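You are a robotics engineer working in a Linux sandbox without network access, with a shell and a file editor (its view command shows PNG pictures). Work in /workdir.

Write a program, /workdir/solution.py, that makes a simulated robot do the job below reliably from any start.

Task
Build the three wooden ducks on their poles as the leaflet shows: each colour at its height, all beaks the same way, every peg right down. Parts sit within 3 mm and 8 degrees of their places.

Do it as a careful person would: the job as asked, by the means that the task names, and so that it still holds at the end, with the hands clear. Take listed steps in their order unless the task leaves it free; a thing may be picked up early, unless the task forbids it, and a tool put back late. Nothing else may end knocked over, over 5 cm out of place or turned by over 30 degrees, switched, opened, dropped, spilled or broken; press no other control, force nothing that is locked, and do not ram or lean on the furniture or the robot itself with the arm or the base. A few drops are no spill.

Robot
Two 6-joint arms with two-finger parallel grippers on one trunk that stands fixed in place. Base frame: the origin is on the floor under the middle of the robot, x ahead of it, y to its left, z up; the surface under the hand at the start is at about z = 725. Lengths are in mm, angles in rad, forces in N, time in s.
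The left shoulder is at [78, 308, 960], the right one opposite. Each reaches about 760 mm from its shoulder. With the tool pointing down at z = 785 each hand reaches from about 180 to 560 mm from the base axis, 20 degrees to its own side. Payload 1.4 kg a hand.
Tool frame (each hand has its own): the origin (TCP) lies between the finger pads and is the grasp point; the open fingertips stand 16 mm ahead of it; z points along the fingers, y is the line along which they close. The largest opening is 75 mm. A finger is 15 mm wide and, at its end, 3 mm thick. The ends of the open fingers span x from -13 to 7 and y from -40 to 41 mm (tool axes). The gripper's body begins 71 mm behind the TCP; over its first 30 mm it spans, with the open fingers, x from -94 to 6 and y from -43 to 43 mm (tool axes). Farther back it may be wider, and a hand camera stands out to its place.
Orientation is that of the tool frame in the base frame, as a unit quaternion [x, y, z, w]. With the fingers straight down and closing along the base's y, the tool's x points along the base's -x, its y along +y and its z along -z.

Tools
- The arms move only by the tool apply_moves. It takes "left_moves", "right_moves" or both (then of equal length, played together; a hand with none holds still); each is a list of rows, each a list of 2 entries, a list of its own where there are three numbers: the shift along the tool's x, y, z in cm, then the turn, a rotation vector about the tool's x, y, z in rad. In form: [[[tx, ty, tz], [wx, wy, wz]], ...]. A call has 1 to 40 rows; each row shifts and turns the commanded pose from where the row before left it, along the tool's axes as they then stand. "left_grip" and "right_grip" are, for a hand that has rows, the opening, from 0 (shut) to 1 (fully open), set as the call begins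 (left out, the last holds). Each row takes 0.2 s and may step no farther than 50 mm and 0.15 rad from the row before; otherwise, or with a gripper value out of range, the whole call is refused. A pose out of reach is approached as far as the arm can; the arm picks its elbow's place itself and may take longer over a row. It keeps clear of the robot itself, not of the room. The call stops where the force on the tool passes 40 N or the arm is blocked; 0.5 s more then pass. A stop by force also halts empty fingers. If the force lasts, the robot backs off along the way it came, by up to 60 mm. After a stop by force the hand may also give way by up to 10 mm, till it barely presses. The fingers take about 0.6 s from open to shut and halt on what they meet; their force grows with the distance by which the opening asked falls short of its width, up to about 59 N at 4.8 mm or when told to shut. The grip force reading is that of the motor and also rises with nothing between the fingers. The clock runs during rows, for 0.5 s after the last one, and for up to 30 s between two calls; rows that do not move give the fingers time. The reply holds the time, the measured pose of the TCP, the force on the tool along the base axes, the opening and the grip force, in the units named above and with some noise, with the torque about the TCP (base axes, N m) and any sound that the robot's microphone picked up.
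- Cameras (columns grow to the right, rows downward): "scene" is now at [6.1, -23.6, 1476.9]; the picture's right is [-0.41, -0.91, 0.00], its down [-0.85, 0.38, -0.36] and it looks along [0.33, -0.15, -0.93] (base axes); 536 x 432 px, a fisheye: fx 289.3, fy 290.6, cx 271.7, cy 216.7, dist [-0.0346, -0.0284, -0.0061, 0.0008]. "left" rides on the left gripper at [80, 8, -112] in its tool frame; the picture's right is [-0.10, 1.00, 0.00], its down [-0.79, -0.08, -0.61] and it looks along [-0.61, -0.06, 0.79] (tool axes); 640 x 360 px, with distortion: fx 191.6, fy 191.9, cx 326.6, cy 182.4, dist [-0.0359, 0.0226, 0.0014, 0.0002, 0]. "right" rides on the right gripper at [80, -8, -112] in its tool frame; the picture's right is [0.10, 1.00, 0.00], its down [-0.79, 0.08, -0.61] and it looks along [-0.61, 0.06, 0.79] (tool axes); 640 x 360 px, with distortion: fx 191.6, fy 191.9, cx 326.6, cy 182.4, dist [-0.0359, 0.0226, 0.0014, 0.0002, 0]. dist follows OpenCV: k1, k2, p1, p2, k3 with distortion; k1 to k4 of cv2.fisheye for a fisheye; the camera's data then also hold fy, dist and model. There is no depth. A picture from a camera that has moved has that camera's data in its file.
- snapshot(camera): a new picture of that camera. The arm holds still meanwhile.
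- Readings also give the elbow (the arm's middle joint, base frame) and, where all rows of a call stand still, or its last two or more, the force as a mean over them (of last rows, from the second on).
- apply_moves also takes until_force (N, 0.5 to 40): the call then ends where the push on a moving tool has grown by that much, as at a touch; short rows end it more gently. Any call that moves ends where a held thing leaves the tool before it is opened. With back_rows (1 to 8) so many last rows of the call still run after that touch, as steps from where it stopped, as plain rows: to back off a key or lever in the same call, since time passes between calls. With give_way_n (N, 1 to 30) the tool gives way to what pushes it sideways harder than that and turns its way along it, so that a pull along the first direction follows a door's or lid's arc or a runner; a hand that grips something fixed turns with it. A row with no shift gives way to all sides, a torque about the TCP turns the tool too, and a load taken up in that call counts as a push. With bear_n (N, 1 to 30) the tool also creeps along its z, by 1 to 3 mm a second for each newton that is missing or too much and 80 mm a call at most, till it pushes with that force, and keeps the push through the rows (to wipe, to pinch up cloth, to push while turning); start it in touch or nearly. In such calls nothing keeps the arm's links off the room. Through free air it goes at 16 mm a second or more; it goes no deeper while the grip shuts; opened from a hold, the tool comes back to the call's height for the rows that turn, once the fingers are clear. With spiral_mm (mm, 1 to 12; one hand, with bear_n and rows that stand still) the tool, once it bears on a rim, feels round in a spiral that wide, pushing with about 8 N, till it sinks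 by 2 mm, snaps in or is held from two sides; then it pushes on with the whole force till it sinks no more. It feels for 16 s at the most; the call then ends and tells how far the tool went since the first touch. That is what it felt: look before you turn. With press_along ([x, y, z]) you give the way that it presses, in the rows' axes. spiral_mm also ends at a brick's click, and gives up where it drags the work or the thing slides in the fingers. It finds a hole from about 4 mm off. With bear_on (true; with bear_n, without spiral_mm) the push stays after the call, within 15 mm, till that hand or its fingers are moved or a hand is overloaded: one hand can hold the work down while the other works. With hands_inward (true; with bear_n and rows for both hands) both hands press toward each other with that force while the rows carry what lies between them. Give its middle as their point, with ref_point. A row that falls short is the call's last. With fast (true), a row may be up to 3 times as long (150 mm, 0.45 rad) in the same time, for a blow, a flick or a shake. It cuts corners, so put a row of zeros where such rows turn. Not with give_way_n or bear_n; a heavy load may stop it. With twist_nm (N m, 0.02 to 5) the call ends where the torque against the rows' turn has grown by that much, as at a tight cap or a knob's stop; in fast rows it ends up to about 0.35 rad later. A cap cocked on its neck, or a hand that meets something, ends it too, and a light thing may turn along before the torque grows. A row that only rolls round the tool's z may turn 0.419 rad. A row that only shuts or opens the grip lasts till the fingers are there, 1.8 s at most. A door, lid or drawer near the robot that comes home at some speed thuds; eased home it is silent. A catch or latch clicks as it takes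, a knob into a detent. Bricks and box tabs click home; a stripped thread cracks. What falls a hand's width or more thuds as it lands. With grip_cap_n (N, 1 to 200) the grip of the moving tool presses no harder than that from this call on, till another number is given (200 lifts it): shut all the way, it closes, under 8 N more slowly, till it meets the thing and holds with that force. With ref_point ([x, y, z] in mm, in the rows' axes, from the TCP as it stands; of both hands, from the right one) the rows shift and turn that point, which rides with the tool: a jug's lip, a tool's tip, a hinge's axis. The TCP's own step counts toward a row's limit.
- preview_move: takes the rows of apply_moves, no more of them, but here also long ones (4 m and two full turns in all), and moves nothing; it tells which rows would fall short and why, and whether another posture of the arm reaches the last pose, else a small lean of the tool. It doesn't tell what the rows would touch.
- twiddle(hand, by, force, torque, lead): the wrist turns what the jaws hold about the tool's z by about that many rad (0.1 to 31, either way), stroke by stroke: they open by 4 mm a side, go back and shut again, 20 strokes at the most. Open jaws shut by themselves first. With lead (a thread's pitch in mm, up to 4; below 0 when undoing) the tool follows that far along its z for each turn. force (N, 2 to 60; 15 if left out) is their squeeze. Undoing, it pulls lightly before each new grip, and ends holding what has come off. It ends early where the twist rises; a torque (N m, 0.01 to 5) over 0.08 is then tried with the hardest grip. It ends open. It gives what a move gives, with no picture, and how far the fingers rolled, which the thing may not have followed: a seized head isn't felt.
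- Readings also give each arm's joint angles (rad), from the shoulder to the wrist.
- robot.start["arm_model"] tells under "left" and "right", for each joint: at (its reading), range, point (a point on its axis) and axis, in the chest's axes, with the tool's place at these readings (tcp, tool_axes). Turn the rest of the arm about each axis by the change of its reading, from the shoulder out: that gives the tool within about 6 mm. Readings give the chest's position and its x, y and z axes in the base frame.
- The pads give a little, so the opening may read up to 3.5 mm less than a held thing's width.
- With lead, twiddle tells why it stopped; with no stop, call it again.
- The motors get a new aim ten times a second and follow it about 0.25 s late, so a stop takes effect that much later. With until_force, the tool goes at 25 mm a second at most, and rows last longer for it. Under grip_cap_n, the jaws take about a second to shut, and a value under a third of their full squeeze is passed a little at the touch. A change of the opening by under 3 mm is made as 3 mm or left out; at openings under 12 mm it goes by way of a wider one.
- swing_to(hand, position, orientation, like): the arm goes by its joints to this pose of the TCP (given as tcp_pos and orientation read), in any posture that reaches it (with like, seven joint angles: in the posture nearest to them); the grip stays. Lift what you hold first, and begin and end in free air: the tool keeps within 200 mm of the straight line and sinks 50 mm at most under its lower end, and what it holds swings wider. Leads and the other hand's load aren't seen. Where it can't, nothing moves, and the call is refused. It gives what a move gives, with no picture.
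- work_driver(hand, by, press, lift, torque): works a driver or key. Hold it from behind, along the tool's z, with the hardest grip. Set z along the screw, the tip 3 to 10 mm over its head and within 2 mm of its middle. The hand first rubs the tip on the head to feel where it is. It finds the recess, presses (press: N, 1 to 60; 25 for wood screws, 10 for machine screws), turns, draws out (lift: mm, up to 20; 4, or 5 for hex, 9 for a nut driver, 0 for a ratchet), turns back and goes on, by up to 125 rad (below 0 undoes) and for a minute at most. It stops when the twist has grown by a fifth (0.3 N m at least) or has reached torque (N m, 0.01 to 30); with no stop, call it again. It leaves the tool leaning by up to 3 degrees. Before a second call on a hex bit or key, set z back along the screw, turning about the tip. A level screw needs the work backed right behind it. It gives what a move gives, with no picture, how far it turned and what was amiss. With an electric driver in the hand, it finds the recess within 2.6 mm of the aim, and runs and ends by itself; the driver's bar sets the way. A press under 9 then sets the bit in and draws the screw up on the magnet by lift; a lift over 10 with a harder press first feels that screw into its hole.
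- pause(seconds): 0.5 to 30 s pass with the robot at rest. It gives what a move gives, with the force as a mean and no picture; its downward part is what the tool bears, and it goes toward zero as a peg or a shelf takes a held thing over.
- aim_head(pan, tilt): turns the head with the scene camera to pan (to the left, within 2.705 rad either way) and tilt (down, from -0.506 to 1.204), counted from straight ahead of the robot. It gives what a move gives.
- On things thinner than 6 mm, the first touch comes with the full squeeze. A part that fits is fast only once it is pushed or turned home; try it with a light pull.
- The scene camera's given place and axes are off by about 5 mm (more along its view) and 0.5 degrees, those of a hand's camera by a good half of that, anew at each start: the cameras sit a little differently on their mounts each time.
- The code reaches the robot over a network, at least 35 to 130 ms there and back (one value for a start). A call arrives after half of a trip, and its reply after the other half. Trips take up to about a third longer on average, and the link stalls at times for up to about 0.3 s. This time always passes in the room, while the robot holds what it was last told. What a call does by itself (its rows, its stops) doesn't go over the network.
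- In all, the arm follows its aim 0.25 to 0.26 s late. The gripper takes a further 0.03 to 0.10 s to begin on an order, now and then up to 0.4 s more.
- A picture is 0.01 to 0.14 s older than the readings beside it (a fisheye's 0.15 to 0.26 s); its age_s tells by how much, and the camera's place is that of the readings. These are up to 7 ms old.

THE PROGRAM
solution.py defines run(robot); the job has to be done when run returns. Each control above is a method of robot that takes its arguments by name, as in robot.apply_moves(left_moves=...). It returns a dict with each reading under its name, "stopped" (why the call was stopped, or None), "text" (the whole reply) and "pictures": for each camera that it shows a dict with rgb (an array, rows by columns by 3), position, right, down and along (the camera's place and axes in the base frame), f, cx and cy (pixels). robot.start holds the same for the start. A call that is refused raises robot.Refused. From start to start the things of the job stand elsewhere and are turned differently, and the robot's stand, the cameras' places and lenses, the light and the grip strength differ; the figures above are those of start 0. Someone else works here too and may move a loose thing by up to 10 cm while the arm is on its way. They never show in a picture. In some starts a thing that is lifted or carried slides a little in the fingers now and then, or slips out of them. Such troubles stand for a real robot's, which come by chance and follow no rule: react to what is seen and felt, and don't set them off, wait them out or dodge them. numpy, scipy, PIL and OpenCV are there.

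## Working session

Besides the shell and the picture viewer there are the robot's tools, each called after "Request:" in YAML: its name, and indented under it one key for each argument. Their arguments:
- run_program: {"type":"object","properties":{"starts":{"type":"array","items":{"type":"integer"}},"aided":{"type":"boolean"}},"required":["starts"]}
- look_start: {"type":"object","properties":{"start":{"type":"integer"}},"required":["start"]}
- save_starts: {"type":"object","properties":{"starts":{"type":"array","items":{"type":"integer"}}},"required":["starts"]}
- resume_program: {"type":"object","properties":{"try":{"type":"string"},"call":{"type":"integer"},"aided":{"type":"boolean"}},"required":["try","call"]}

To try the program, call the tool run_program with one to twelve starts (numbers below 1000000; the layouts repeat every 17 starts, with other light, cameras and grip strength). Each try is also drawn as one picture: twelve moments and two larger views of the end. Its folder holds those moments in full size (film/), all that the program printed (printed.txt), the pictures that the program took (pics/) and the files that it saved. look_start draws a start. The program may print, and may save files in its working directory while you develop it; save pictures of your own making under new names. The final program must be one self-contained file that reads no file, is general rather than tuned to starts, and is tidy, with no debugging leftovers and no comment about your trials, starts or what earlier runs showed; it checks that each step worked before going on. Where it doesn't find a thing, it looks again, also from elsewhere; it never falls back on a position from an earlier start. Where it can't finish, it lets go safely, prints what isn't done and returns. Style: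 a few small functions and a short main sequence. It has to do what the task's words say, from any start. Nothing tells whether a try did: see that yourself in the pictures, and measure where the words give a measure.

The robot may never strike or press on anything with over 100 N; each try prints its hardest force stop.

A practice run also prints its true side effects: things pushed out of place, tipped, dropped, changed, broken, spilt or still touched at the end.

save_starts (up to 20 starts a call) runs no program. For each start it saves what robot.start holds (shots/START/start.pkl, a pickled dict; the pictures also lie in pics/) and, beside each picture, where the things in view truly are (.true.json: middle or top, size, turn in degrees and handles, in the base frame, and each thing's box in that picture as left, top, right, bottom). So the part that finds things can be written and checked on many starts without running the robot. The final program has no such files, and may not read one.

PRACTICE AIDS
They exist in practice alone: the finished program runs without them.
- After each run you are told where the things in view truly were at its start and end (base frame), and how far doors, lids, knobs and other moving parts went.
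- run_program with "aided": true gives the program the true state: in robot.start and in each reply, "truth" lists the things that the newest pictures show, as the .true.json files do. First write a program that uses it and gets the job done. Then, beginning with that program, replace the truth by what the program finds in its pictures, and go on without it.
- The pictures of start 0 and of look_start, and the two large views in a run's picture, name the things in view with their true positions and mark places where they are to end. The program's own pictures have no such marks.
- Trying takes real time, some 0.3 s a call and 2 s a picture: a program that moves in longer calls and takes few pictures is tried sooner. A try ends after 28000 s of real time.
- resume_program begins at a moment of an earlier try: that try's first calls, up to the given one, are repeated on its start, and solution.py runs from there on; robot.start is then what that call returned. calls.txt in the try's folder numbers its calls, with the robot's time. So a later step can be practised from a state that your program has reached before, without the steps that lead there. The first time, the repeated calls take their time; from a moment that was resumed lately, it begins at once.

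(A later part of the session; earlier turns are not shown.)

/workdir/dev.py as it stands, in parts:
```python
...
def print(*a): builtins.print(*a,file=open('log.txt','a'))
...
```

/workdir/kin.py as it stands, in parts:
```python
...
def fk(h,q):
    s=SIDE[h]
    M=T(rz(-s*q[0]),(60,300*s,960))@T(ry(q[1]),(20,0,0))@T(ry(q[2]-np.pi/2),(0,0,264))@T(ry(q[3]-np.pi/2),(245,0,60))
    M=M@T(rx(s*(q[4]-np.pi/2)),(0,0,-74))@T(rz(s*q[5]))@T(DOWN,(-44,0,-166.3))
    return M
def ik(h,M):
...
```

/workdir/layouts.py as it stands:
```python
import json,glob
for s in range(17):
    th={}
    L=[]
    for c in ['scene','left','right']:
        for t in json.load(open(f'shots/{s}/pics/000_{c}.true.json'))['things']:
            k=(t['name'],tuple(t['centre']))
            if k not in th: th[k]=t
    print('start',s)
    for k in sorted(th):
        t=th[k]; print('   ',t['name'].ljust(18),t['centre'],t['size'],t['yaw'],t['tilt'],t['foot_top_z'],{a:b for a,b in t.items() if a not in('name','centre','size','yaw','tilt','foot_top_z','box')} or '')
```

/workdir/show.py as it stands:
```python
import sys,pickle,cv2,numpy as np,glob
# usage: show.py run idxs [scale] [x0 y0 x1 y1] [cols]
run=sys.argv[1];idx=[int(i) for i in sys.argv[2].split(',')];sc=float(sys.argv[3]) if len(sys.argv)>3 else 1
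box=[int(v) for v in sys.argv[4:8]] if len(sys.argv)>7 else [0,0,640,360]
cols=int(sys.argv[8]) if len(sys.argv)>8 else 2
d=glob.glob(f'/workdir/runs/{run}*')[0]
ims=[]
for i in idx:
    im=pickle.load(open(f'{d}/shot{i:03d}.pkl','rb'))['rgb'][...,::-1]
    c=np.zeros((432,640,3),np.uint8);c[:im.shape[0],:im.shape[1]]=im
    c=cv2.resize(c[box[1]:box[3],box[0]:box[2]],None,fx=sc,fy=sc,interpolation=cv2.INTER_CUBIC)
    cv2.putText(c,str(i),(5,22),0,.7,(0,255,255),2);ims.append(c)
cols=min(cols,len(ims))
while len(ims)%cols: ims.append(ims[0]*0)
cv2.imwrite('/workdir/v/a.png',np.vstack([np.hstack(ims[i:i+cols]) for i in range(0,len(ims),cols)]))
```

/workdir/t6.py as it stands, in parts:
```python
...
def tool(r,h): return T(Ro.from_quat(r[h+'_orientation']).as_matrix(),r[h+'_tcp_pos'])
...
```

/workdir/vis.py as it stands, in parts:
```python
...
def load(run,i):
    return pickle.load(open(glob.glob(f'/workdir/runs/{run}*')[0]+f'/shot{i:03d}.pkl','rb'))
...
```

View /workdir/start0/pics/000_scene.png

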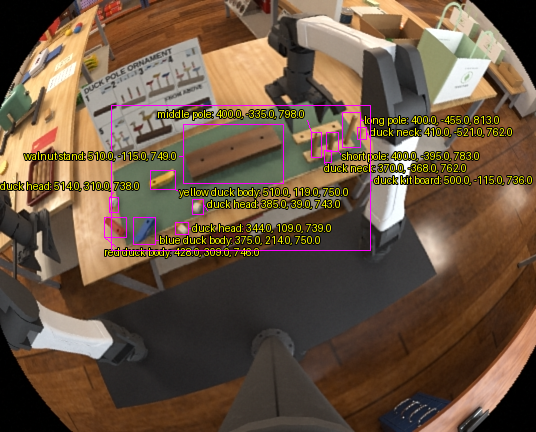

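```bash
cd /workdir; python3 layouts.py
```

```text
start 0
    blue duck body     [375.0, 214.0, 750.0] [88.0, 22.0, 33.0] 130.0 0 [734.0, 767.0] 
    duck head          [344.0, 109.0, 739.0] [43.0, 18.0, 19.0] -152.0 12 [725.0, 753.0] 
    duck head          [385.0, 39.0, 743.0] [43.0, 18.0, 19.0] 131.0 0 [734.0, 753.0] 
    duck head          [514.0, 310.0, 738.0] [43.0, 18.0, 19.0] -55.0 23 [720.0, 756.0] 
    duck kit board     [500.0, -115.0, 736.0] [820.0, 290.0, 23.0] -90.0 0 [725.0, 748.0] 
    duck neck          [346.0, -117.0, 753.0] [14.0, 14.0, 56.0] 81.0 0 [725.0, 781.0] 
    duck neck          [370.0, -368.0, 762.0] [14.0, 14.0, 56.0] -23.0 0 [734.0, 790.0] 
    duck neck          [410.0, -521.0, 762.0] [14.0, 14.0, 56.0] -131.0 0 [734.0, 790.0] 
    long pole          [400.0, -455.0, 813.0] [16.0, 16.0, 154.0] -90.0 0 [736.0, 890.0] 
    middle pole        [400.0, -335.0, 798.0] [16.0, 16.0, 124.0] -90.0 0 [736.0, 860.0] 
    red duck body      [428.0, 309.0, 746.0] [88.0, 22.0, 33.0] 32.0 20 [719.0, 773.0] 
    short pole         [400.0, -395.0, 783.0] [16.0, 16.0, 94.0] -90.0 0 [736.0, 830.0] 
    walnut stand       [510.0, -115.0, 749.0] [290.0, 90.0, 30.0] -90.0 0 [734.0, 764.0] 
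    yellow duck body   [510.0, 119.0, 750.0] [88.0, 22.0, 33.0] -90.0 0 [734.0, 767.0] 
start 1
    blue duck body     [489.0, 355.0, 750.0] [88.0, 22.0, 33.0] 115.0 0 [734.0, 767.0] 
    duck head          [440.0, 145.0, 738.0] [43.0, 18.0, 19.0] -27.0 22 [721.0, 756.0] 
    duck head          [445.0, 453.0, 734.0] [43.0, 18.0, 19.0] -104.0 0 [725.0, 744.0] 
    duck head          [616.0, 323.0, 743.0] [43.0, 18.0, 19.0] -15.0 0 [734.0, 753.0] 
    duck kit board     [600.0, 35.0, 736.0] [820.0, 290.0, 23.0] -90.0 0 [725.0, 748.0] 
    duck neck          [467.0, -330.0, 762.0] [14.0, 14.0, 56.0] -125.0 0 [734.0, 790.0] 
    duck neck          [474.0, -93.0, 762.0] [14.0, 14.0, 56.0] -97.0 0 [734.0, 790.0] 
    duck neck          [652.0, -248.0, 762.0] [14.0, 14.0, 56.0] -47.0 0 [734.0, 790.0] 
    long pole          [500.0, -305.0, 813.0] [16.0, 16.0, 154.0] -90.0 0 [736.0, 890.0] 
    middle pole        [500.0, -185.0, 798.0] [16.0, 16.0, 124.0] -90.0 0 [736.0, 860.0] 
    red duck body      [463.0, 44.0, 750.0] [88.0, 22.0, 33.0] -131.0 0 [734.0, 767.0] 
    short pole         [500.0, -245.0, 783.0] [16.0, 16.0, 94.0] -90.0 0 [736.0, 830.0] 
    walnut stand       [610.0, 35.0, 749.0] [290.0, 90.0, 30.0] -90.0 0 [734.0, 764.0] 
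    yellow duck body   [558.0, 440.0, 750.0] [88.0, 22.0, 33.0] -177.0 0 [734.0, 767.0] 
start 2
    blue duck body     [586.0, 286.0, 750.0] [88.0, 22.0, 33.0] 3.0 0 [734.0, 767.0] 
    duck head          [387.0, 434.0, 738.0] [43.0, 18.0, 19.0] 13.0 20 [721.0, 754.0] 
    duck head          [395.0, 345.0, 734.0] [43.0, 18.0, 19.0] -105.0 0 [725.0, 744.0] 
    duck head          [456.0, 356.0, 743.0] [43.0, 18.0, 19.0] -112.0 0 [734.0, 753.0] 
    duck kit board     [550.0, 35.0, 736.0] [820.0, 290.0, 23.0] -90.0 0 [725.0, 748.0] 
    duck neck          [447.0, -114.0, 762.0] [14.0, 14.0, 56.0] 158.0 0 [734.0, 790.0] 
    duck neck          [465.0, -361.0, 762.0] [14.0, 14.0, 56.0] 18.0 0 [734.0, 790.0] 
    duck neck          [493.0, -212.0, 762.0] [14.0, 14.0, 56.0] 146.0 0 [734.0, 790.0] 
    long pole          [450.0, -305.0, 813.0] [16.0, 16.0, 154.0] -90.0 0 [736.0, 890.0] 
    middle pole        [450.0, -185.0, 798.0] [16.0, 16.0, 124.0] -90.0 0 [736.0, 860.0] 
    red duck body      [382.0, 79.0, 736.0] [88.0, 22.0, 33.0] 90.0 90 [725.0, 747.0] 
    short pole         [450.0, -245.0, 783.0] [16.0, 16.0, 94.0] -90.0 0 [736.0, 830.0] 
    walnut stand       [560.0, 35.0, 749.0] [290.0, 90.0, 30.0] -90.0 0 [734.0, 764.0] 
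    yellow duck body   [389.0, 218.0, 741.0] [88.0, 22.0, 33.0] 96.0 0 [725.0, 758.0] 
start 3
    blue duck body     [479.0, 69.0, 750.0] [88.0, 22.0, 33.0] -177.0 0 [734.0, 767.0] 
    duck head          [394.0, 272.0, 734.0] [43.0, 18.0, 19.0] 94.0 90 [725.0, 743.0] 
    duck head          [487.0, 178.0, 743.0] [43.0, 18.0, 19.0] -158.0 0 [734.0, 753.0] 
    duck head          [591.0, 256.0, 743.0] [43.0, 18.0, 19.0] -159.0 0 [734.0, 753.0] 
    duck kit board     [550.0, -115.0, 736.0] [820.0, 290.0, 23.0] -90.0 0 [725.0, 748.0] 
    duck neck          [399.0, -352.0, 753.0] [14.0, 14.0, 56.0] 12.0 0 [725.0, 781.0] 
    duck neck          [540.0, -517.0, 762.0] [14.0, 14.0, 56.0] 103.0 0 [734.0, 790.0] 
    duck neck          [577.0, -423.0, 741.0] [14.0, 14.0, 56.0] 82.0 90 [731.0, 751.0] 
    long pole          [450.0, -455.0, 813.0] [16.0, 16.0, 154.0] -90.0 0 [736.0, 890.0] 
    middle pole        [450.0, -335.0, 798.0] [16.0, 16.0, 124.0] -90.0 0 [736.0, 860.0] 
    red duck body      [403.0, -10.0, 750.0] [88.0, 22.0, 33.0] -147.0 0 [734.0, 767.0] 
    short pole         [450.0, -395.0, 783.0] [16.0, 16.0, 94.0] -90.0 0 [736.0, 830.0] 
    walnut stand       [560.0, -115.0, 749.0] [290.0, 90.0, 30.0] -90.0 0 [734.0, 764.0] 
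    yellow duck body   [590.0, 113.0, 750.0] [88.0, 22.0, 33.0] 57.0 0 [734.0, 767.0] 
start 4
    blue duck body     [493.0, -117.0, 750.0] [88.0, 22.0, 33.0] 106.0 0 [734.0, 767.0] 
    duck head          [495.0, 280.0, 743.0] [43.0, 18.0, 19.0] -97.0 0 [734.0, 753.0] 
    duck head          [576.0, 307.0, 739.0] [43.0, 18.0, 19.0] 118.0 12 [725.0, 752.0] 
    duck head          [632.0, 281.0, 743.0] [43.0, 18.0, 19.0] -16.0 0 [734.0, 753.0] 
    duck kit board     [600.0, -115.0, 736.0] [820.0, 290.0, 23.0] -90.0 0 [725.0, 748.0] 
    duck neck          [517.0, -510.0, 762.0] [14.0, 14.0, 56.0] 61.0 0 [734.0, 790.0] 
    duck neck          [627.0, -285.0, 762.0] [14.0, 14.0, 56.0] 23.0 0 [734.0, 790.0] 
    duck neck          [629.0, -378.0, 762.0] [14.0, 14.0, 56.0] 32.0 0 [734.0, 790.0] 
    long pole          [500.0, -455.0, 813.0] [16.0, 16.0, 154.0] -90.0 0 [736.0, 890.0] 
    middle pole        [500.0, -335.0, 798.0] [16.0, 16.0, 124.0] -90.0 0 [736.0, 860.0] 
    red duck body      [440.0, 196.0, 746.0] [88.0, 22.0, 33.0] -179.0 23 [713.0, 778.0] 
    short pole         [500.0, -395.0, 783.0] [16.0, 16.0, 94.0] -90.0 0 [736.0, 830.0] 
    walnut stand       [610.0, -115.0, 749.0] [290.0, 90.0, 30.0] -90.0 0 [734.0, 764.0] 
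    yellow duck body   [564.0, 87.0, 750.0] [88.0, 22.0, 33.0] 68.0 0 [734.0, 767.0] 
start 5
    blue duck body     [323.0, 288.0, 750.0] [88.0, 22.0, 33.0] 16.0 0 [734.0, 767.0] 
    duck head          [333.0, 429.0, 743.0] [43.0, 18.0, 19.0] -81.0 0 [734.0, 753.0] 
    duck head          [394.0, 413.0, 743.0] [43.0, 18.0, 19.0] 144.0 0 [734.0, 753.0] 
    duck head          [460.0, 439.0, 743.0] [43.0, 18.0, 19.0] -160.0 0 [734.0, 753.0] 
    duck kit board     [450.0, 35.0, 736.0] [820.0, 290.0, 23.0] -90.0 0 [725.0, 748.0] 
    duck neck          [293.0, -103.0, 753.0] [14.0, 14.0, 56.0] 77.0 0 [725.0, 781.0] 
    duck neck          [315.0, -333.0, 762.0] [14.0, 14.0, 56.0] -79.0 0 [734.0, 790.0] 
    duck neck          [478.0, -386.0, 753.0] [14.0, 14.0, 56.0] -39.0 0 [725.0, 781.0] 
    long pole          [350.0, -305.0, 813.0] [16.0, 16.0, 154.0] -90.0 0 [736.0, 890.0] 
    middle pole        [350.0, -185.0, 798.0] [16.0, 16.0, 124.0] -90.0 0 [736.0, 860.0] 
    red duck body      [474.0, 271.0, 750.0] [88.0, 22.0, 33.0] -127.0 0 [734.0, 767.0] 
    short pole         [350.0, -245.0, 783.0] [16.0, 16.0, 94.0] -90.0 0 [736.0, 830.0] 
    walnut stand       [460.0, 35.0, 749.0] [290.0, 90.0, 30.0] -90.0 0 [734.0, 764.0] 
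    yellow duck body   [338.0, 148.0, 750.0] [88.0, 22.0, 33.0] -42.0 0 [734.0, 767.0] 
start 6
    blue duck body     [338.0, 186.0, 746.0] [88.0, 22.0, 33.0] -119.0 18 [720.0, 771.0] 
    duck head          [391.0, 267.0, 743.0] [43.0, 18.0, 19.0] 23.0 0 [734.0, 753.0] 
    duck head          [441.0, 508.0, 739.0] [43.0, 18.0, 19.0] -76.0 23 [721.0, 757.0] 
    duck head          [504.0, 416.0, 743.0] [43.0, 18.0, 19.0] -97.0 0 [734.0, 753.0] 
    duck kit board     [500.0, 85.0, 736.0] [820.0, 290.0, 23.0] -90.0 0 [725.0, 748.0] 
    duck neck          [327.0, -177.0, 732.0] [14.0, 14.0, 56.0] -84.0 90 [724.0, 740.0] 
    duck neck          [397.0, -24.0, 762.0] [14.0, 14.0, 56.0] 81.0 0 [734.0, 790.0] 
    duck neck          [479.0, -323.0, 762.0] [14.0, 14.0, 56.0] 81.0 0 [734.0, 790.0] 
    long pole          [400.0, -255.0, 813.0] [16.0, 16.0, 154.0] -90.0 0 [736.0, 890.0] 
    middle pole        [400.0, -135.0, 798.0] [16.0, 16.0, 124.0] -90.0 0 [736.0, 860.0] 
    red duck body      [387.0, 464.0, 750.0] [88.0, 22.0, 33.0] 104.0 0 [734.0, 767.0] 
    short pole         [400.0, -195.0, 783.0] [16.0, 16.0, 94.0] -90.0 0 [736.0, 830.0] 
    walnut stand       [510.0, 85.0, 749.0] [290.0, 90.0, 30.0] -90.0 0 [734.0, 764.0] 
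    yellow duck body   [519.0, 313.0, 750.0] [88.0, 22.0, 33.0] 29.0 0 [734.0, 767.0] 
start 7
    blue duck body     [413.0, 11.0, 750.0] [88.0, 22.0, 33.0] 119.0 0 [734.0, 767.0] 
    duck head          [436.0, 361.0, 737.0] [43.0, 18.0, 19.0] -138.0 23 [720.0, 755.0] 
    duck head          [441.0, 193.0, 743.0] [43.0, 18.0, 19.0] -150.0 0 [734.0, 753.0] 
    duck head          [456.0, 110.0, 743.0] [43.0, 18.0, 19.0] -107.0 0 [734.0, 753.0] 
    duck kit board     [550.0, -65.0, 736.0] [820.0, 290.0, 23.0] -90.0 0 [725.0, 748.0] 
    duck neck          [377.0, -218.0, 732.0] [14.0, 14.0, 56.0] -85.0 90 [724.0, 740.0] 
    duck neck          [546.0, -482.0, 753.0] [14.0, 14.0, 56.0] 36.0 0 [725.0, 781.0] 
    duck neck          [554.0, -314.0, 762.0] [14.0, 14.0, 56.0] -95.0 0 [734.0, 790.0] 
    long pole          [450.0, -405.0, 813.0] [16.0, 16.0, 154.0] -90.0 0 [736.0, 890.0] 
    middle pole        [450.0, -285.0, 798.0] [16.0, 16.0, 124.0] -90.0 0 [736.0, 860.0] 
    red duck body      [421.0, 280.0, 750.0] [88.0, 22.0, 33.0] -123.0 0 [734.0, 767.0] 
    short pole         [450.0, -345.0, 783.0] [16.0, 16.0, 94.0] -90.0 0 [736.0, 830.0] 
    walnut stand       [560.0, -65.0, 749.0] [290.0, 90.0, 30.0] -90.0 0 [734.0, 764.0] 
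    yellow duck body   [560.0, 169.0, 750.0] [88.0, 22.0, 33.0] -90.0 0 [734.0, 767.0] 
start 8
    blue duck body     [494.0, 222.0, 750.0] [88.0, 22.0, 33.0] -15.0 0 [734.0, 767.0] 
    duck head          [342.0, 242.0, 734.0] [43.0, 18.0, 19.0] -100.0 0 [725.0, 744.0] 
    duck head          [359.0, 333.0, 743.0] [43.0, 18.0, 19.0] -118.0 0 [734.0, 753.0] 
    duck head          [388.0, 173.0, 743.0] [43.0, 18.0, 19.0] 27.0 0 [734.0, 753.0] 
    duck kit board     [500.0, -15.0, 736.0] [820.0, 290.0, 23.0] -90.0 0 [725.0, 748.0] 
    duck neck          [359.0, -34.0, 762.0] [14.0, 14.0, 56.0] -19.0 0 [734.0, 790.0] 
    duck neck          [369.0, -432.0, 753.0] [14.0, 14.0, 56.0] 27.0 0 [725.0, 781.0] 
    duck neck          [534.0, -357.0, 762.0] [14.0, 14.0, 56.0] -134.0 0 [734.0, 790.0] 
    long pole          [400.0, -355.0, 813.0] [16.0, 16.0, 154.0] -90.0 0 [736.0, 890.0] 
    middle pole        [400.0, -235.0, 798.0] [16.0, 16.0, 124.0] -90.0 0 [736.0, 860.0] 
    red duck body      [489.0, 284.0, 750.0] [88.0, 22.0, 33.0] 175.0 0 [734.0, 767.0] 
    short pole         [400.0, -295.0, 783.0] [16.0, 16.0, 94.0] -90.0 0 [736.0, 830.0] 
    walnut stand       [510.0, -15.0, 749.0] [290.0, 90.0, 30.0] -90.0 0 [734.0, 764.0] 
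    yellow duck body   [384.0, 67.0, 750.0] [88.0, 22.0, 33.0] 0.0 0 [734.0, 767.0] 
start 9
    blue duck body     [342.0, -7.0, 746.0] [88.0, 22.0, 33.0] -173.0 25 [712.0, 780.0] 
    duck head          [331.0, 172.0, 734.0] [43.0, 18.0, 19.0] -14.0 0 [725.0, 744.0] 
    duck head          [378.0, 399.0, 743.0] [43.0, 18.0, 19.0] 80.0 24 [725.0, 760.0] 
    duck head          [502.0, 256.0, 743.0] [43.0, 18.0, 19.0] 146.0 0 [734.0, 753.0] 
    duck kit board     [500.0, -15.0, 736.0] [820.0, 290.0, 23.0] -90.0 0 [725.0, 748.0] 
    duck neck          [372.0, -70.0, 762.0] [14.0, 14.0, 56.0] -87.0 0 [734.0, 790.0] 
    duck neck          [561.0, -382.0, 762.0] [14.0, 14.0, 56.0] 81.0 0 [734.0, 790.0] 
    duck neck          [594.0, -271.0, 762.0] [14.0, 14.0, 56.0] 7.0 0 [734.0, 790.0] 
    long pole          [400.0, -355.0, 813.0] [16.0, 16.0, 154.0] -90.0 0 [736.0, 890.0] 
    middle pole        [400.0, -235.0, 798.0] [16.0, 16.0, 124.0] -90.0 0 [736.0, 860.0] 
    red duck body      [484.0, 197.0, 750.0] [88.0, 22.0, 33.0] -22.0 0 [734.0, 767.0] 
    short pole         [400.0, -295.0, 783.0] [16.0, 16.0, 94.0] -90.0 0 [736.0, 830.0] 
    walnut stand       [510.0, -15.0, 749.0] [290.0, 90.0, 30.0] -90.0 0 [734.0, 764.0] 
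    yellow duck body   [524.0, 389.0, 750.0] [88.0, 22.0, 33.0] -76.0 0 [734.0, 767.0] 
start 10
    blue duck body     [550.0, 146.0, 750.0] [88.0, 22.0, 33.0] 129.0 0 [734.0, 767.0] 
    duck head          [432.0, 111.0, 737.0] [43.0, 18.0, 19.0] 12.0 18 [721.0, 753.0] 
    duck head          [449.0, 240.0, 741.0] [43.0, 18.0, 19.0] 166.0 19 [725.0, 757.0] 
    duck head          [625.0, 109.0, 743.0] [43.0, 18.0, 19.0] 10.0 0 [734.0, 753.0] 
    duck neck          [468.0, -376.0, 762.0] [14.0, 14.0, 56.0] -168.0 0 [734.0, 790.0] 
    duck neck          [476.0, -145.0, 762.0] [14.0, 14.0, 56.0] 152.0 0 [734.0, 790.0] 
    duck neck          [588.0, -445.0, 762.0] [14.0, 14.0, 56.0] 25.0 0 [734.0, 790.0] 
    long pole          [500.0, -405.0, 813.0] [16.0, 16.0, 154.0] -90.0 0 [736.0, 890.0] 
    middle pole        [500.0, -285.0, 798.0] [16.0, 16.0, 124.0] -90.0 0 [736.0, 860.0] 
    red duck body      [482.0, -16.0, 750.0] [88.0, 22.0, 33.0] 84.0 0 [734.0, 767.0] 
    short pole         [500.0, -345.0, 783.0] [16.0, 16.0, 94.0] -90.0 0 [736.0, 830.0] 
    yellow duck body   [532.0, 317.0, 750.0] [88.0, 22.0, 33.0] 93.0 0 [734.0, 767.0] 
start 11
    blue duck body     [397.0, 46.0, 749.0] [88.0, 22.0, 33.0] 55.0 16 [724.0, 774.0] 
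    duck head          [417.0, 198.0, 743.0] [43.0, 18.0, 19.0] -105.0 0 [734.0, 753.0] 
    duck head          [459.0, 347.0, 743.0] [43.0, 18.0, 19.0] -31.0 0 [734.0, 753.0] 
    duck head          [525.0, 455.0, 739.0] [43.0, 18.0, 19.0] 52.0 13 [725.0, 753.0] 
    duck neck          [423.0, -95.0, 762.0] [14.0, 14.0, 56.0] -26.0 0 [734.0, 790.0] 
    duck neck          [495.0, -275.0, 762.0] [14.0, 14.0, 56.0] 77.0 0 [734.0, 790.0] 
    duck neck          [579.0, -300.0, 762.0] [14.0, 14.0, 56.0] 66.0 0 [734.0, 790.0] 
    long pole          [450.0, -305.0, 813.0] [16.0, 16.0, 154.0] -90.0 0 [736.0, 890.0] 
    middle pole        [450.0, -185.0, 798.0] [16.0, 16.0, 124.0] -90.0 0 [736.0, 860.0] 
    red duck body      [445.0, 298.0, 750.0] [88.0, 22.0, 33.0] -175.0 0 [734.0, 767.0] 
    short pole         [450.0, -245.0, 783.0] [16.0, 16.0, 94.0] -90.0 0 [736.0, 830.0] 
    yellow duck body   [525.0, 229.0, 750.0] [88.0, 22.0, 33.0] -27.0 0 [734.0, 767.0] 
start 12
    blue duck body     [358.0, -6.0, 750.0] [88.0, 22.0, 33.0] 155.0 0 [734.0, 767.0] 
    duck head          [332.0, 180.0, 734.0] [43.0, 18.0, 19.0] -61.0 90 [725.0, 743.0] 
    duck head          [398.0, -83.0, 743.0] [43.0, 18.0, 19.0] 152.0 0 [734.0, 753.0] 
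    duck head          [464.0, 317.0, 734.0] [43.0, 18.0, 19.0] -17.0 90 [725.0, 743.0] 
    duck kit board     [500.0, -115.0, 736.0] [820.0, 290.0, 23.0] -90.0 0 [725.0, 748.0] 
    duck neck          [437.0, -302.0, 762.0] [14.0, 14.0, 56.0] -169.0 0 [734.0, 790.0] 
    duck neck          [460.0, -507.0, 762.0] [14.0, 14.0, 56.0] -83.0 0 [734.0, 790.0] 
    duck neck          [525.0, -404.0, 762.0] [14.0, 14.0, 56.0] 85.0 0 [734.0, 790.0] 
    long pole          [400.0, -455.0, 813.0] [16.0, 16.0, 154.0] -90.0 0 [736.0, 890.0] 
    middle pole        [400.0, -335.0, 798.0] [16.0, 16.0, 124.0] -90.0 0 [736.0, 860.0] 
    red duck body      [376.0, 88.0, 750.0] [88.0, 22.0, 33.0] 68.0 0 [734.0, 767.0] 
    short pole         [400.0, -395.0, 783.0] [16.0, 16.0, 94.0] -90.0 0 [736.0, 830.0] 
    walnut stand       [510.0, -115.0, 749.0] [290.0, 90.0, 30.0] -90.0 0 [734.0, 764.0] 
    yellow duck body   [341.0, -156.0, 746.0] [88.0, 22.0, 33.0] 149.0 19 [716.0, 776.0] 
start 13
    blue duck body     [414.0, 137.0, 750.0] [88.0, 22.0, 33.0] -81.0 0 [734.0, 767.0] 
    duck head          [442.0, 317.0, 743.0] [43.0, 18.0, 19.0] -136.0 0 [734.0, 753.0] 
    duck head          [449.0, 394.0, 743.0] [43.0, 18.0, 19.0] -23.0 0 [734.0, 753.0] 
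    duck head          [517.0, 439.0, 743.0] [43.0, 18.0, 19.0] -171.0 0 [734.0, 753.0] 
    duck kit board     [550.0, 35.0, 736.0] [820.0, 290.0, 23.0] -90.0 0 [725.0, 748.0] 
    duck neck          [469.0, -95.0, 762.0] [14.0, 14.0, 56.0] -143.0 0 [734.0, 790.0] 
    duck neck          [562.0, -269.0, 762.0] [14.0, 14.0, 56.0] 6.0 0 [734.0, 790.0] 
    duck neck          [574.0, -237.0, 762.0] [14.0, 14.0, 56.0] -77.0 0 [734.0, 790.0] 
    long pole          [450.0, -305.0, 813.0] [16.0, 16.0, 154.0] -90.0 0 [736.0, 890.0] 
    middle pole        [450.0, -185.0, 798.0] [16.0, 16.0, 124.0] -90.0 0 [736.0, 860.0] 
    red duck body      [500.0, 269.0, 750.0] [88.0, 22.0, 33.0] -90.0 0 [734.0, 767.0] 
    short pole         [450.0, -245.0, 783.0] [16.0, 16.0, 94.0] -90.0 0 [736.0, 830.0] 
    walnut stand       [560.0, 35.0, 749.0] [290.0, 90.0, 30.0] -90.0 0 [734.0, 764.0] 
    yellow duck body   [560.0, 269.0, 750.0] [88.0, 22.0, 33.0] -90.0 0 [734.0, 767.0] 
start 14
    blue duck body     [406.0, 426.0, 750.0] [88.0, 22.0, 33.0] 124.0 0 [734.0, 767.0] 
    duck head          [559.0, 302.0, 743.0] [43.0, 18.0, 19.0] 114.0 0 [734.0, 753.0] 
    duck head          [574.0, 458.0, 734.0] [43.0, 18.0, 19.0] 7.0 0 [725.0, 744.0] 
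    duck head          [582.0, 386.0, 743.0] [43.0, 18.0, 19.0] -91.0 0 [734.0, 753.0] 
    duck kit board     [550.0, 35.0, 736.0] [820.0, 290.0, 23.0] -90.0 0 [725.0, 748.0] 
    duck neck          [395.0, -322.0, 753.0] [14.0, 14.0, 56.0] -141.0 0 [725.0, 781.0] 
    duck neck          [460.0, -133.0, 762.0] [14.0, 14.0, 56.0] 88.0 0 [734.0, 790.0] 
    duck neck          [568.0, -231.0, 762.0] [14.0, 14.0, 56.0] -113.0 0 [734.0, 790.0] 
    long pole          [450.0, -305.0, 813.0] [16.0, 16.0, 154.0] -90.0 0 [736.0, 890.0] 
    middle pole        [450.0, -185.0, 798.0] [16.0, 16.0, 124.0] -90.0 0 [736.0, 860.0] 
    red duck body      [379.0, 313.0, 736.0] [88.0, 22.0, 33.0] 95.0 90 [725.0, 747.0] 
    short pole         [450.0, -245.0, 783.0] [16.0, 16.0, 94.0] -90.0 0 [736.0, 830.0] 
    walnut stand       [560.0, 35.0, 749.0] [290.0, 90.0, 30.0] -90.0 0 [734.0, 764.0] 
    yellow duck body   [428.0, 138.0, 750.0] [88.0, 22.0, 33.0] -135.0 0 [734.0, 767.0] 
start 15
    blue duck body     [345.0, 248.0, 749.0] [88.0, 22.0, 33.0] 8.0 12 [723.0, 774.0] 
    duck head          [371.0, 380.0, 743.0] [43.0, 18.0, 19.0] -74.0 0 [734.0, 753.0] 
    duck head          [413.0, 175.0, 743.0] [43.0, 18.0, 19.0] 165.0 0 [734.0, 753.0] 
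    duck head          [486.0, 378.0, 743.0] [43.0, 18.0, 19.0] 176.0 0 [734.0, 753.0] 
    duck kit board     [500.0, -15.0, 736.0] [820.0, 290.0, 23.0] -90.0 0 [725.0, 748.0] 
    duck neck          [345.0, -330.0, 753.0] [14.0, 14.0, 56.0] 86.0 0 [725.0, 781.0] 
    duck neck          [346.0, -153.0, 753.0] [14.0, 14.0, 56.0] -133.0 0 [725.0, 781.0] 
    duck neck          [493.0, -409.0, 762.0] [14.0, 14.0, 56.0] 74.0 0 [734.0, 790.0] 
    long pole          [400.0, -355.0, 813.0] [16.0, 16.0, 154.0] -90.0 0 [736.0, 890.0] 
    middle pole        [400.0, -235.0, 798.0] [16.0, 16.0, 124.0] -90.0 0 [736.0, 860.0] 
    red duck body      [372.0, 70.0, 750.0] [88.0, 22.0, 33.0] 65.0 0 [734.0, 767.0] 
    short pole         [400.0, -295.0, 783.0] [16.0, 16.0, 94.0] -90.0 0 [736.0, 830.0] 
    walnut stand       [510.0, -15.0, 749.0] [290.0, 90.0, 30.0] -90.0 0 [734.0, 764.0] 
    yellow duck body   [473.0, 263.0, 750.0] [88.0, 22.0, 33.0] 40.0 0 [734.0, 767.0] 
start 16
    blue duck body     [375.0, 128.0, 750.0] [88.0, 22.0, 33.0] -45.0 0 [734.0, 767.0] 
    duck head          [364.0, 229.0, 743.0] [43.0, 18.0, 19.0] 12.0 0 [734.0, 753.0] 
    duck head          [424.0, 333.0, 743.0] [43.0, 18.0, 19.0] -167.0 0 [734.0, 753.0] 
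    duck head          [465.0, 182.0, 743.0] [43.0, 18.0, 19.0] 112.0 0 [734.0, 753.0] 
    duck kit board     [500.0, -65.0, 736.0] [820.0, 290.0, 23.0] -90.0 0 [725.0, 748.0] 
    duck neck          [471.0, -482.0, 753.0] [14.0, 14.0, 56.0] 161.0 0 [725.0, 781.0] 
    duck neck          [514.0, -252.0, 762.0] [14.0, 14.0, 56.0] 18.0 0 [734.0, 790.0] 
    duck neck          [570.0, -429.0, 762.0] [14.0, 14.0, 56.0] 25.0 0 [734.0, 790.0] 
    long pole          [400.0, -405.0, 813.0] [16.0, 16.0, 154.0] -90.0 0 [736.0, 890.0] 
    middle pole        [400.0, -285.0, 798.0] [16.0, 16.0, 124.0] -90.0 0 [736.0, 860.0] 
    red duck body      [357.0, 38.0, 750.0] [88.0, 22.0, 33.0] 179.0 0 [734.0, 767.0] 
    short pole         [400.0, -345.0, 783.0] [16.0, 16.0, 94.0] -90.0 0 [736.0, 830.0] 
    walnut stand       [510.0, -65.0, 749.0] [290.0, 90.0, 30.0] -90.0 0 [734.0, 764.0] 
    yellow duck body   [517.0, 274.0, 750.0] [88.0, 22.0, 33.0] -125.0 0 [734.0, 767.0] 
```

```bash
cd /workdir; ls v runs/004_start0 runs/005_start0 pics; cat shots/0/pics/000_scene.true.json | head -c 2500; python3 show.py 008_start2 7,8,9,10,11,12 1
```

```text
pics:

runs/004_start0:
calls.txt
film
film.png
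pics
printed.txt
shot000.pkl
shot001.pkl
shot002.pkl
shot003.pkl
shot004.pkl
shot005.pkl
shot006.pkl
shot007.pkl
shot008.pkl
solution.py

runs/005_start0:
calls.txt
film
film.png
pics
printed.txt
shot000.pkl
shot001.pkl
shot002.pkl
shot003.pkl
shot004.pkl
shot005.pkl
shot006.pkl
shot007.pkl
shot008.pkl
shot009.pkl
solution.py

v:
a.png
b.png
m0.png
m1.png
m2.png
{"time_s": 0.0, "things": [{"name": "short pole", "centre": [400.0, -395.0, 783.0], "size": [16.0, 16.0, 94.0], "yaw": -90.0, "tilt": 0, "foot_top_z": [736.0, 830.0], "box": [326, 132, 338, 151]}, {"name": "red duck body", "centre": [428.0, 309.0, 746.0], "size": [88.0, 22.0, 33.0], "yaw": 32.0, "tilt": 20, "foot_top_z": [719.0, 773.0], "box": [104, 217, 126, 237]}, {"name": "duck neck", "centre": [346.0, -117.0, 753.0], "size": [14.0, 14.0, 56.0], "yaw": 81.0, "tilt": 0, "foot_top_z": [725.0, 781.0]}, {"name": "duck head", "centre": [514.0, 310.0, 738.0], "size": [43.0, 18.0, 19.0], "yaw": -55.0, "tilt": 23, "foot_top_z": [720.0, 756.0], "box": [109, 197, 118, 212]}, {"name": "long pole", "centre": [400.0, -455.0, 813.0], "size": [16.0, 16.0, 154.0], "yaw": -90.0, "tilt": 0, "foot_top_z": [736.0, 890.0], "box": [342, 112, 360, 147]}, {"name": "yellow duck body", "centre": [510.0, 119.0, 750.0], "size": [88.0, 22.0, 33.0], "yaw": -90.0, "tilt": 0, "foot_top_z": [734.0, 767.0], "box": [150, 170, 175, 189]}, {"name": "duck neck", "centre": [370.0, -368.0, 762.0], "size": [14.0, 14.0, 56.0], "yaw": -23.0, "tilt": 0, "foot_top_z": [734.0, 790.0], "box": [324, 150, 331, 162]}, {"name": "duck head", "centre": [385.0, 39.0, 743.0], "size": [43.0, 18.0, 19.0], "yaw": 131.0, "tilt": 0, "foot_top_z": [734.0, 753.0], "box": [192, 199, 203, 214]}, {"name": "middle pole", "centre": [400.0, -335.0, 798.0], "size": [16.0, 16.0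, 124.0], "yaw": -90.0, "tilt": 0, "foot_top_z": [736.0, 860.0], "box": [311, 132, 321, 157]}, {"name": "blue duck body", "centre": [375.0, 214.0, 750.0], "size": [88.0, 22.0, 33.0], "yaw": 130.0, "tilt": 0, "foot_top_z": [734.0, 767.0], "box": [133, 217, 155, 244]}, {"name": "duck neck", "centre": [410.0, -521.0, 762.0], "size": [14.0, 14.0, 56.0], "yaw": -131.0, "tilt": 0, "foot_top_z": [734.0, 790.0], "box": [357, 127, 366, 139]}, {"name": "duck head", "centre": [344.0, 109.0, 739.0], "size": [43.0, 18.0, 19.0], "yaw": -152.0, "tilt": 12, "foot_top_z": [725.0, 753.0], "box": [175, 222, 188, 234]}, {"name": "duck kit board", "centre": [500.0, -115.0, 736.0], "size": [820.0, 290.0, 23.0], "yaw": -90.0, "tilt": 0, "foot_top_z": [725.0, 748.0], "box": [111, 105, 370, 250]}, {"name": "walnut stand", "centre": [510.0, -115.0, 749.0], "size": [290.0, 90.0, 30.0], "yaw": -90.0, "tilt": 0, "foot_top_z": [734.0, 764.0], "box": [183, 124, 283, 183]}]}
```

View /workdir/v/a.png

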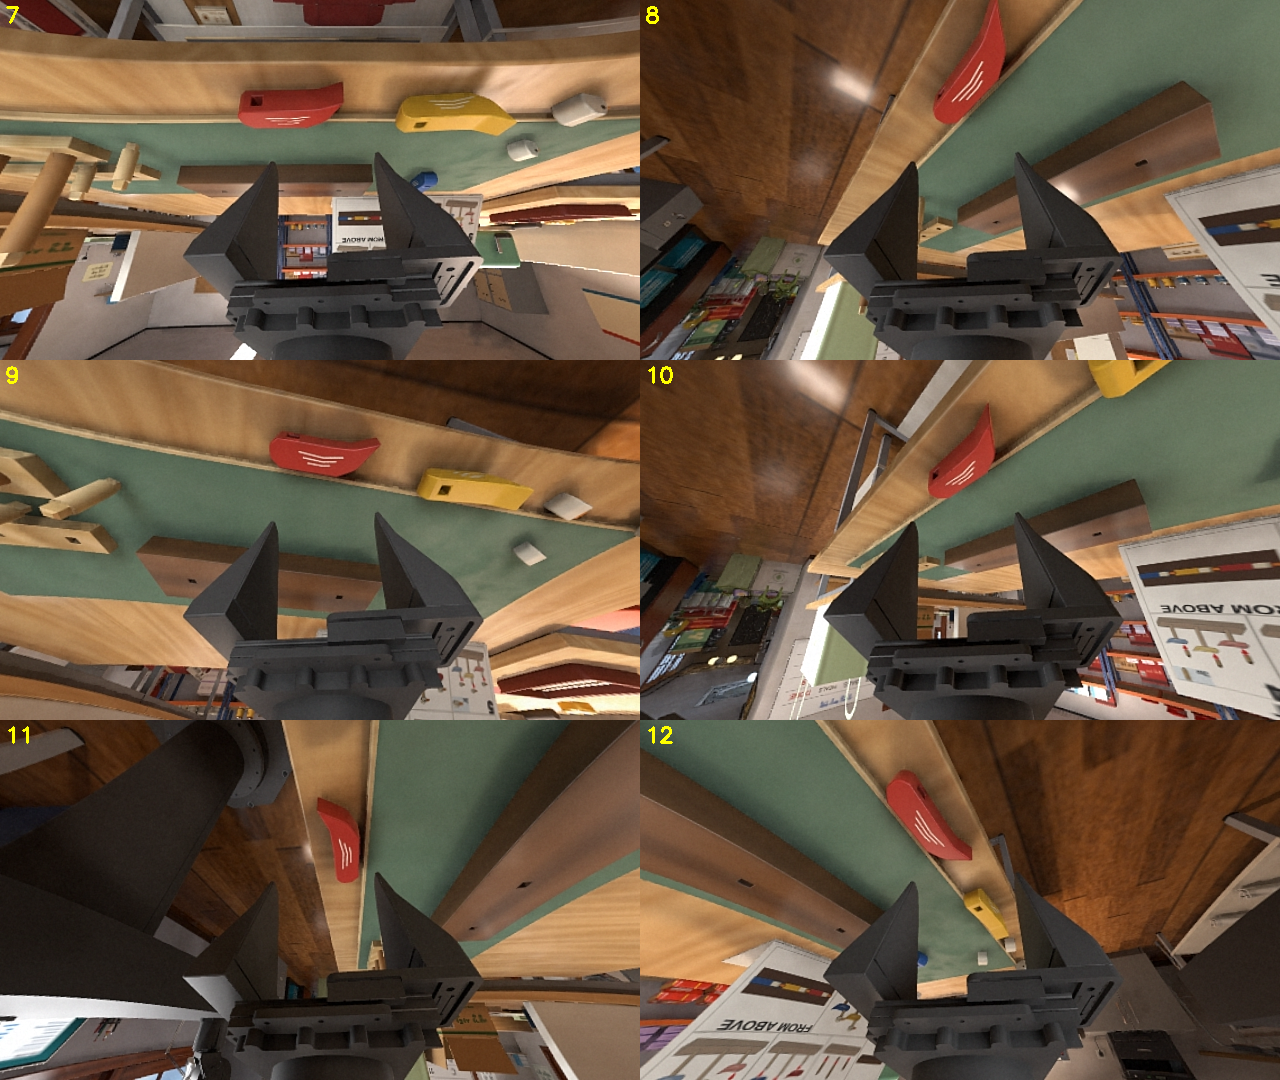

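```bash
cd /workdir; cat > t12.py <<'E'
from vis import *
from t6 import tool
np.set_printoptions(precision=5)
for i in (1,2,3,8):
    p=load('008_start2',i);r=p['read']
    print({k:v for k,v in r.items() if k.startswith('left') or k.startswith('chest')})
    print(p['position'],p['right'],p['along'],p['age_s'])
    q=np.delete(r['left_joint angles'],2);print(ik('left',tool(r,'left'))[0]-q, fk('left',q)[:3,3]-r['left_tcp_pos'])
d=pickle.load(open('shots/0/start.pkl','rb'));print(d['arm_model']['left'])
E
python3 t12.py; python3 show.py 008_start2 1,3,5 2 160 130 520 360 3
```

```text
{'left_tcp_pos': [468.6, 305.4, 833.6], 'left_orientation': [0.002, 1.0, -0.002, 0.0], 'left_ft_force': [-5.0, 0.0, -1.0], 'left_ft_torque': [0.02, -0.01, -0.05], 'left_width': 75.0, 'left_grasp_force': 0.1, 'left_joint angles': [-0.012, 0.803, 0.0, 1.286, 1.052, 1.567, -0.017], 'left_elbow': [270.1, 302.9, 1143.0], 'chest position': [0.0, -0.0, 959.9], 'chest axes': [[1.0, 0.0, 0.0], [0.0, 1.0, 0.0], [0.0, 0.0, 1.0]], "left joints allow a turn about the tool's z of": [2.094, -2.094], 'left_mean force': [-6.2, -0.06, -0.02]}
[388.6 313.4 945.3] [ 0.1002  0.995  -0.0033] [ 0.6098 -0.064  -0.79  ] 0.015
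[-0.00101  0.00094 -0.00072  0.00044 -0.0002  -0.00001] [ 0.00417 -0.37988  0.20304]
{'left_tcp_pos': [468.7, 305.7, 833.6], 'left_orientation': [0.002, 1.0, -0.002, 0.0], 'left_ft_force': [-4.8, -0.1, 0.6], 'left_ft_torque': [0.01, 0.01, -0.04], 'left_width': 53.1, 'left_grasp_force': 0.1, 'left_joint angles': [-0.014, 0.805, 0.0, 1.286, 1.051, 1.567, -0.016], 'left_elbow': [270.1, 302.9, 1143.0], 'chest position': [0.0, -0.0, 959.9], 'chest axes': [[1.0, 0.0, 0.0], [0.0, 1.0, 0.0], [0.0, 0.0, 1.0]], "left joints allow a turn about the tool's z of": [2.094, -2.094], 'left_mean force': [-4.07, 0.14, 0.3]}
[388.7 313.6 945.3] [ 0.0987  0.9952 -0.0032] [ 0.6102 -0.063  -0.7897] 0.021
[ 0.00033 -0.00062 -0.00151  0.00178 -0.0002  -0.00167] [-0.11971  0.09314 -0.61802]
{'left_tcp_pos': [468.8, 305.1, 833.6], 'left_orientation': [0.003, 1.0, -0.002, 0.0], 'left_ft_force': [-4.3, 0.5, 0.1], 'left_ft_torque': [0.01, 0.0, -0.02], 'left_width': 30.0, 'left_grasp_force': 0.1, 'left_joint angles': [-0.012, 0.805, 0.0, 1.286, 1.051, 1.567, -0.017], 'left_elbow': [270.1, 302.9, 1143.0], 'chest position': [0.0, -0.0, 959.9], 'chest axes': [[1.0, 0.0, 0.0], [0.0, 1.0, 0.0], [0.0, 0.0, 1.0]], "left joints allow a turn about the tool's z of": [2.094, -2.094], 'left_mean force': [-4.67, 0.03, 0.36]}
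[388.8 313.2 945.3] [ 0.1004  0.995  -0.0032] [ 0.6103 -0.0641 -0.7896] 0.027
[-0.00015 -0.00024 -0.00219  0.00208 -0.0002  -0.00115] [-0.20874 -0.08003 -0.61819]
{'left_tcp_pos': [404.6, 45.3, 807.1], 'left_orientation': [0.406, 0.898, -0.067, 0.156], 'left_ft_force': [-1.1, -0.8, 2.4], 'left_ft_torque': [0.08, 0.03, 0.08], 'left_width': 74.8, 'left_grasp_force': 0.1, 'left_joint angles': [0.632, 0.614, 0.0, 1.726, 0.466, 1.504, -0.206], 'left_elbow': [198.8, 197.9, 1176.0], 'chest position': [0.0, -0.0, 959.9], 'chest axes': [[1.0, 0.0, 0.0], [0.0, 1.0, 0.0], [0.0, 0.0, 1.0]], "left joints allow a turn about the tool's z of": [1.92, -2.269], 'left_mean force': [-1.79, -0.02, 0.47]}
[335.5 133.7 885.5] [0.8064 0.5901 0.0404] [ 0.5144 -0.6661 -0.54  ] 0.016
[-0.00012  0.0009  -0.00127  0.00097  0.0008  -0.00018] [-0.19458 -0.09512  0.0792 ]
{'at': [-0.43441, 0.10158, 0.0, 1.70885, 1.3247, 1.58389, -0.42865], 'range': [[-2.58309, 3.01942], [-1.53589, 2.05949], [0.0, 0.0], [0.03491, 3.05433], [-1.53589, 1.53589], [0.03491, 3.10669], [-2.05949, 2.05949]], 'point': [[60.0, 300.0, -40.9], [78.2, 308.4, 0.0], [78.2, 308.4, 0.0], [102.4, 319.7, 262.6], [331.3, 425.8, 262.8], [367.5, 442.7, 189.0], [331.7, 426.5, 153.5]], 'axis': [[0.0, 0.0, -1.0], [-0.4208, 0.9071, 0.0], [0.0, 0.0, 0.0], [-0.4208, 0.9071, 0.0], [-0.4208, 0.9071, 0.0], [0.9071, 0.4208, 0.0065], [-0.0004, -0.0145, 0.9999]], 'slides': [False, False, False, False, False, False, False], 'tcp': [287.8, 428.2, 22.5], 'tool_axes': [[-1.0, -0.0057, -0.0005], [-0.0057, 0.9999, 0.0145], [0.0004, 0.0145, -0.9999]]}
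```

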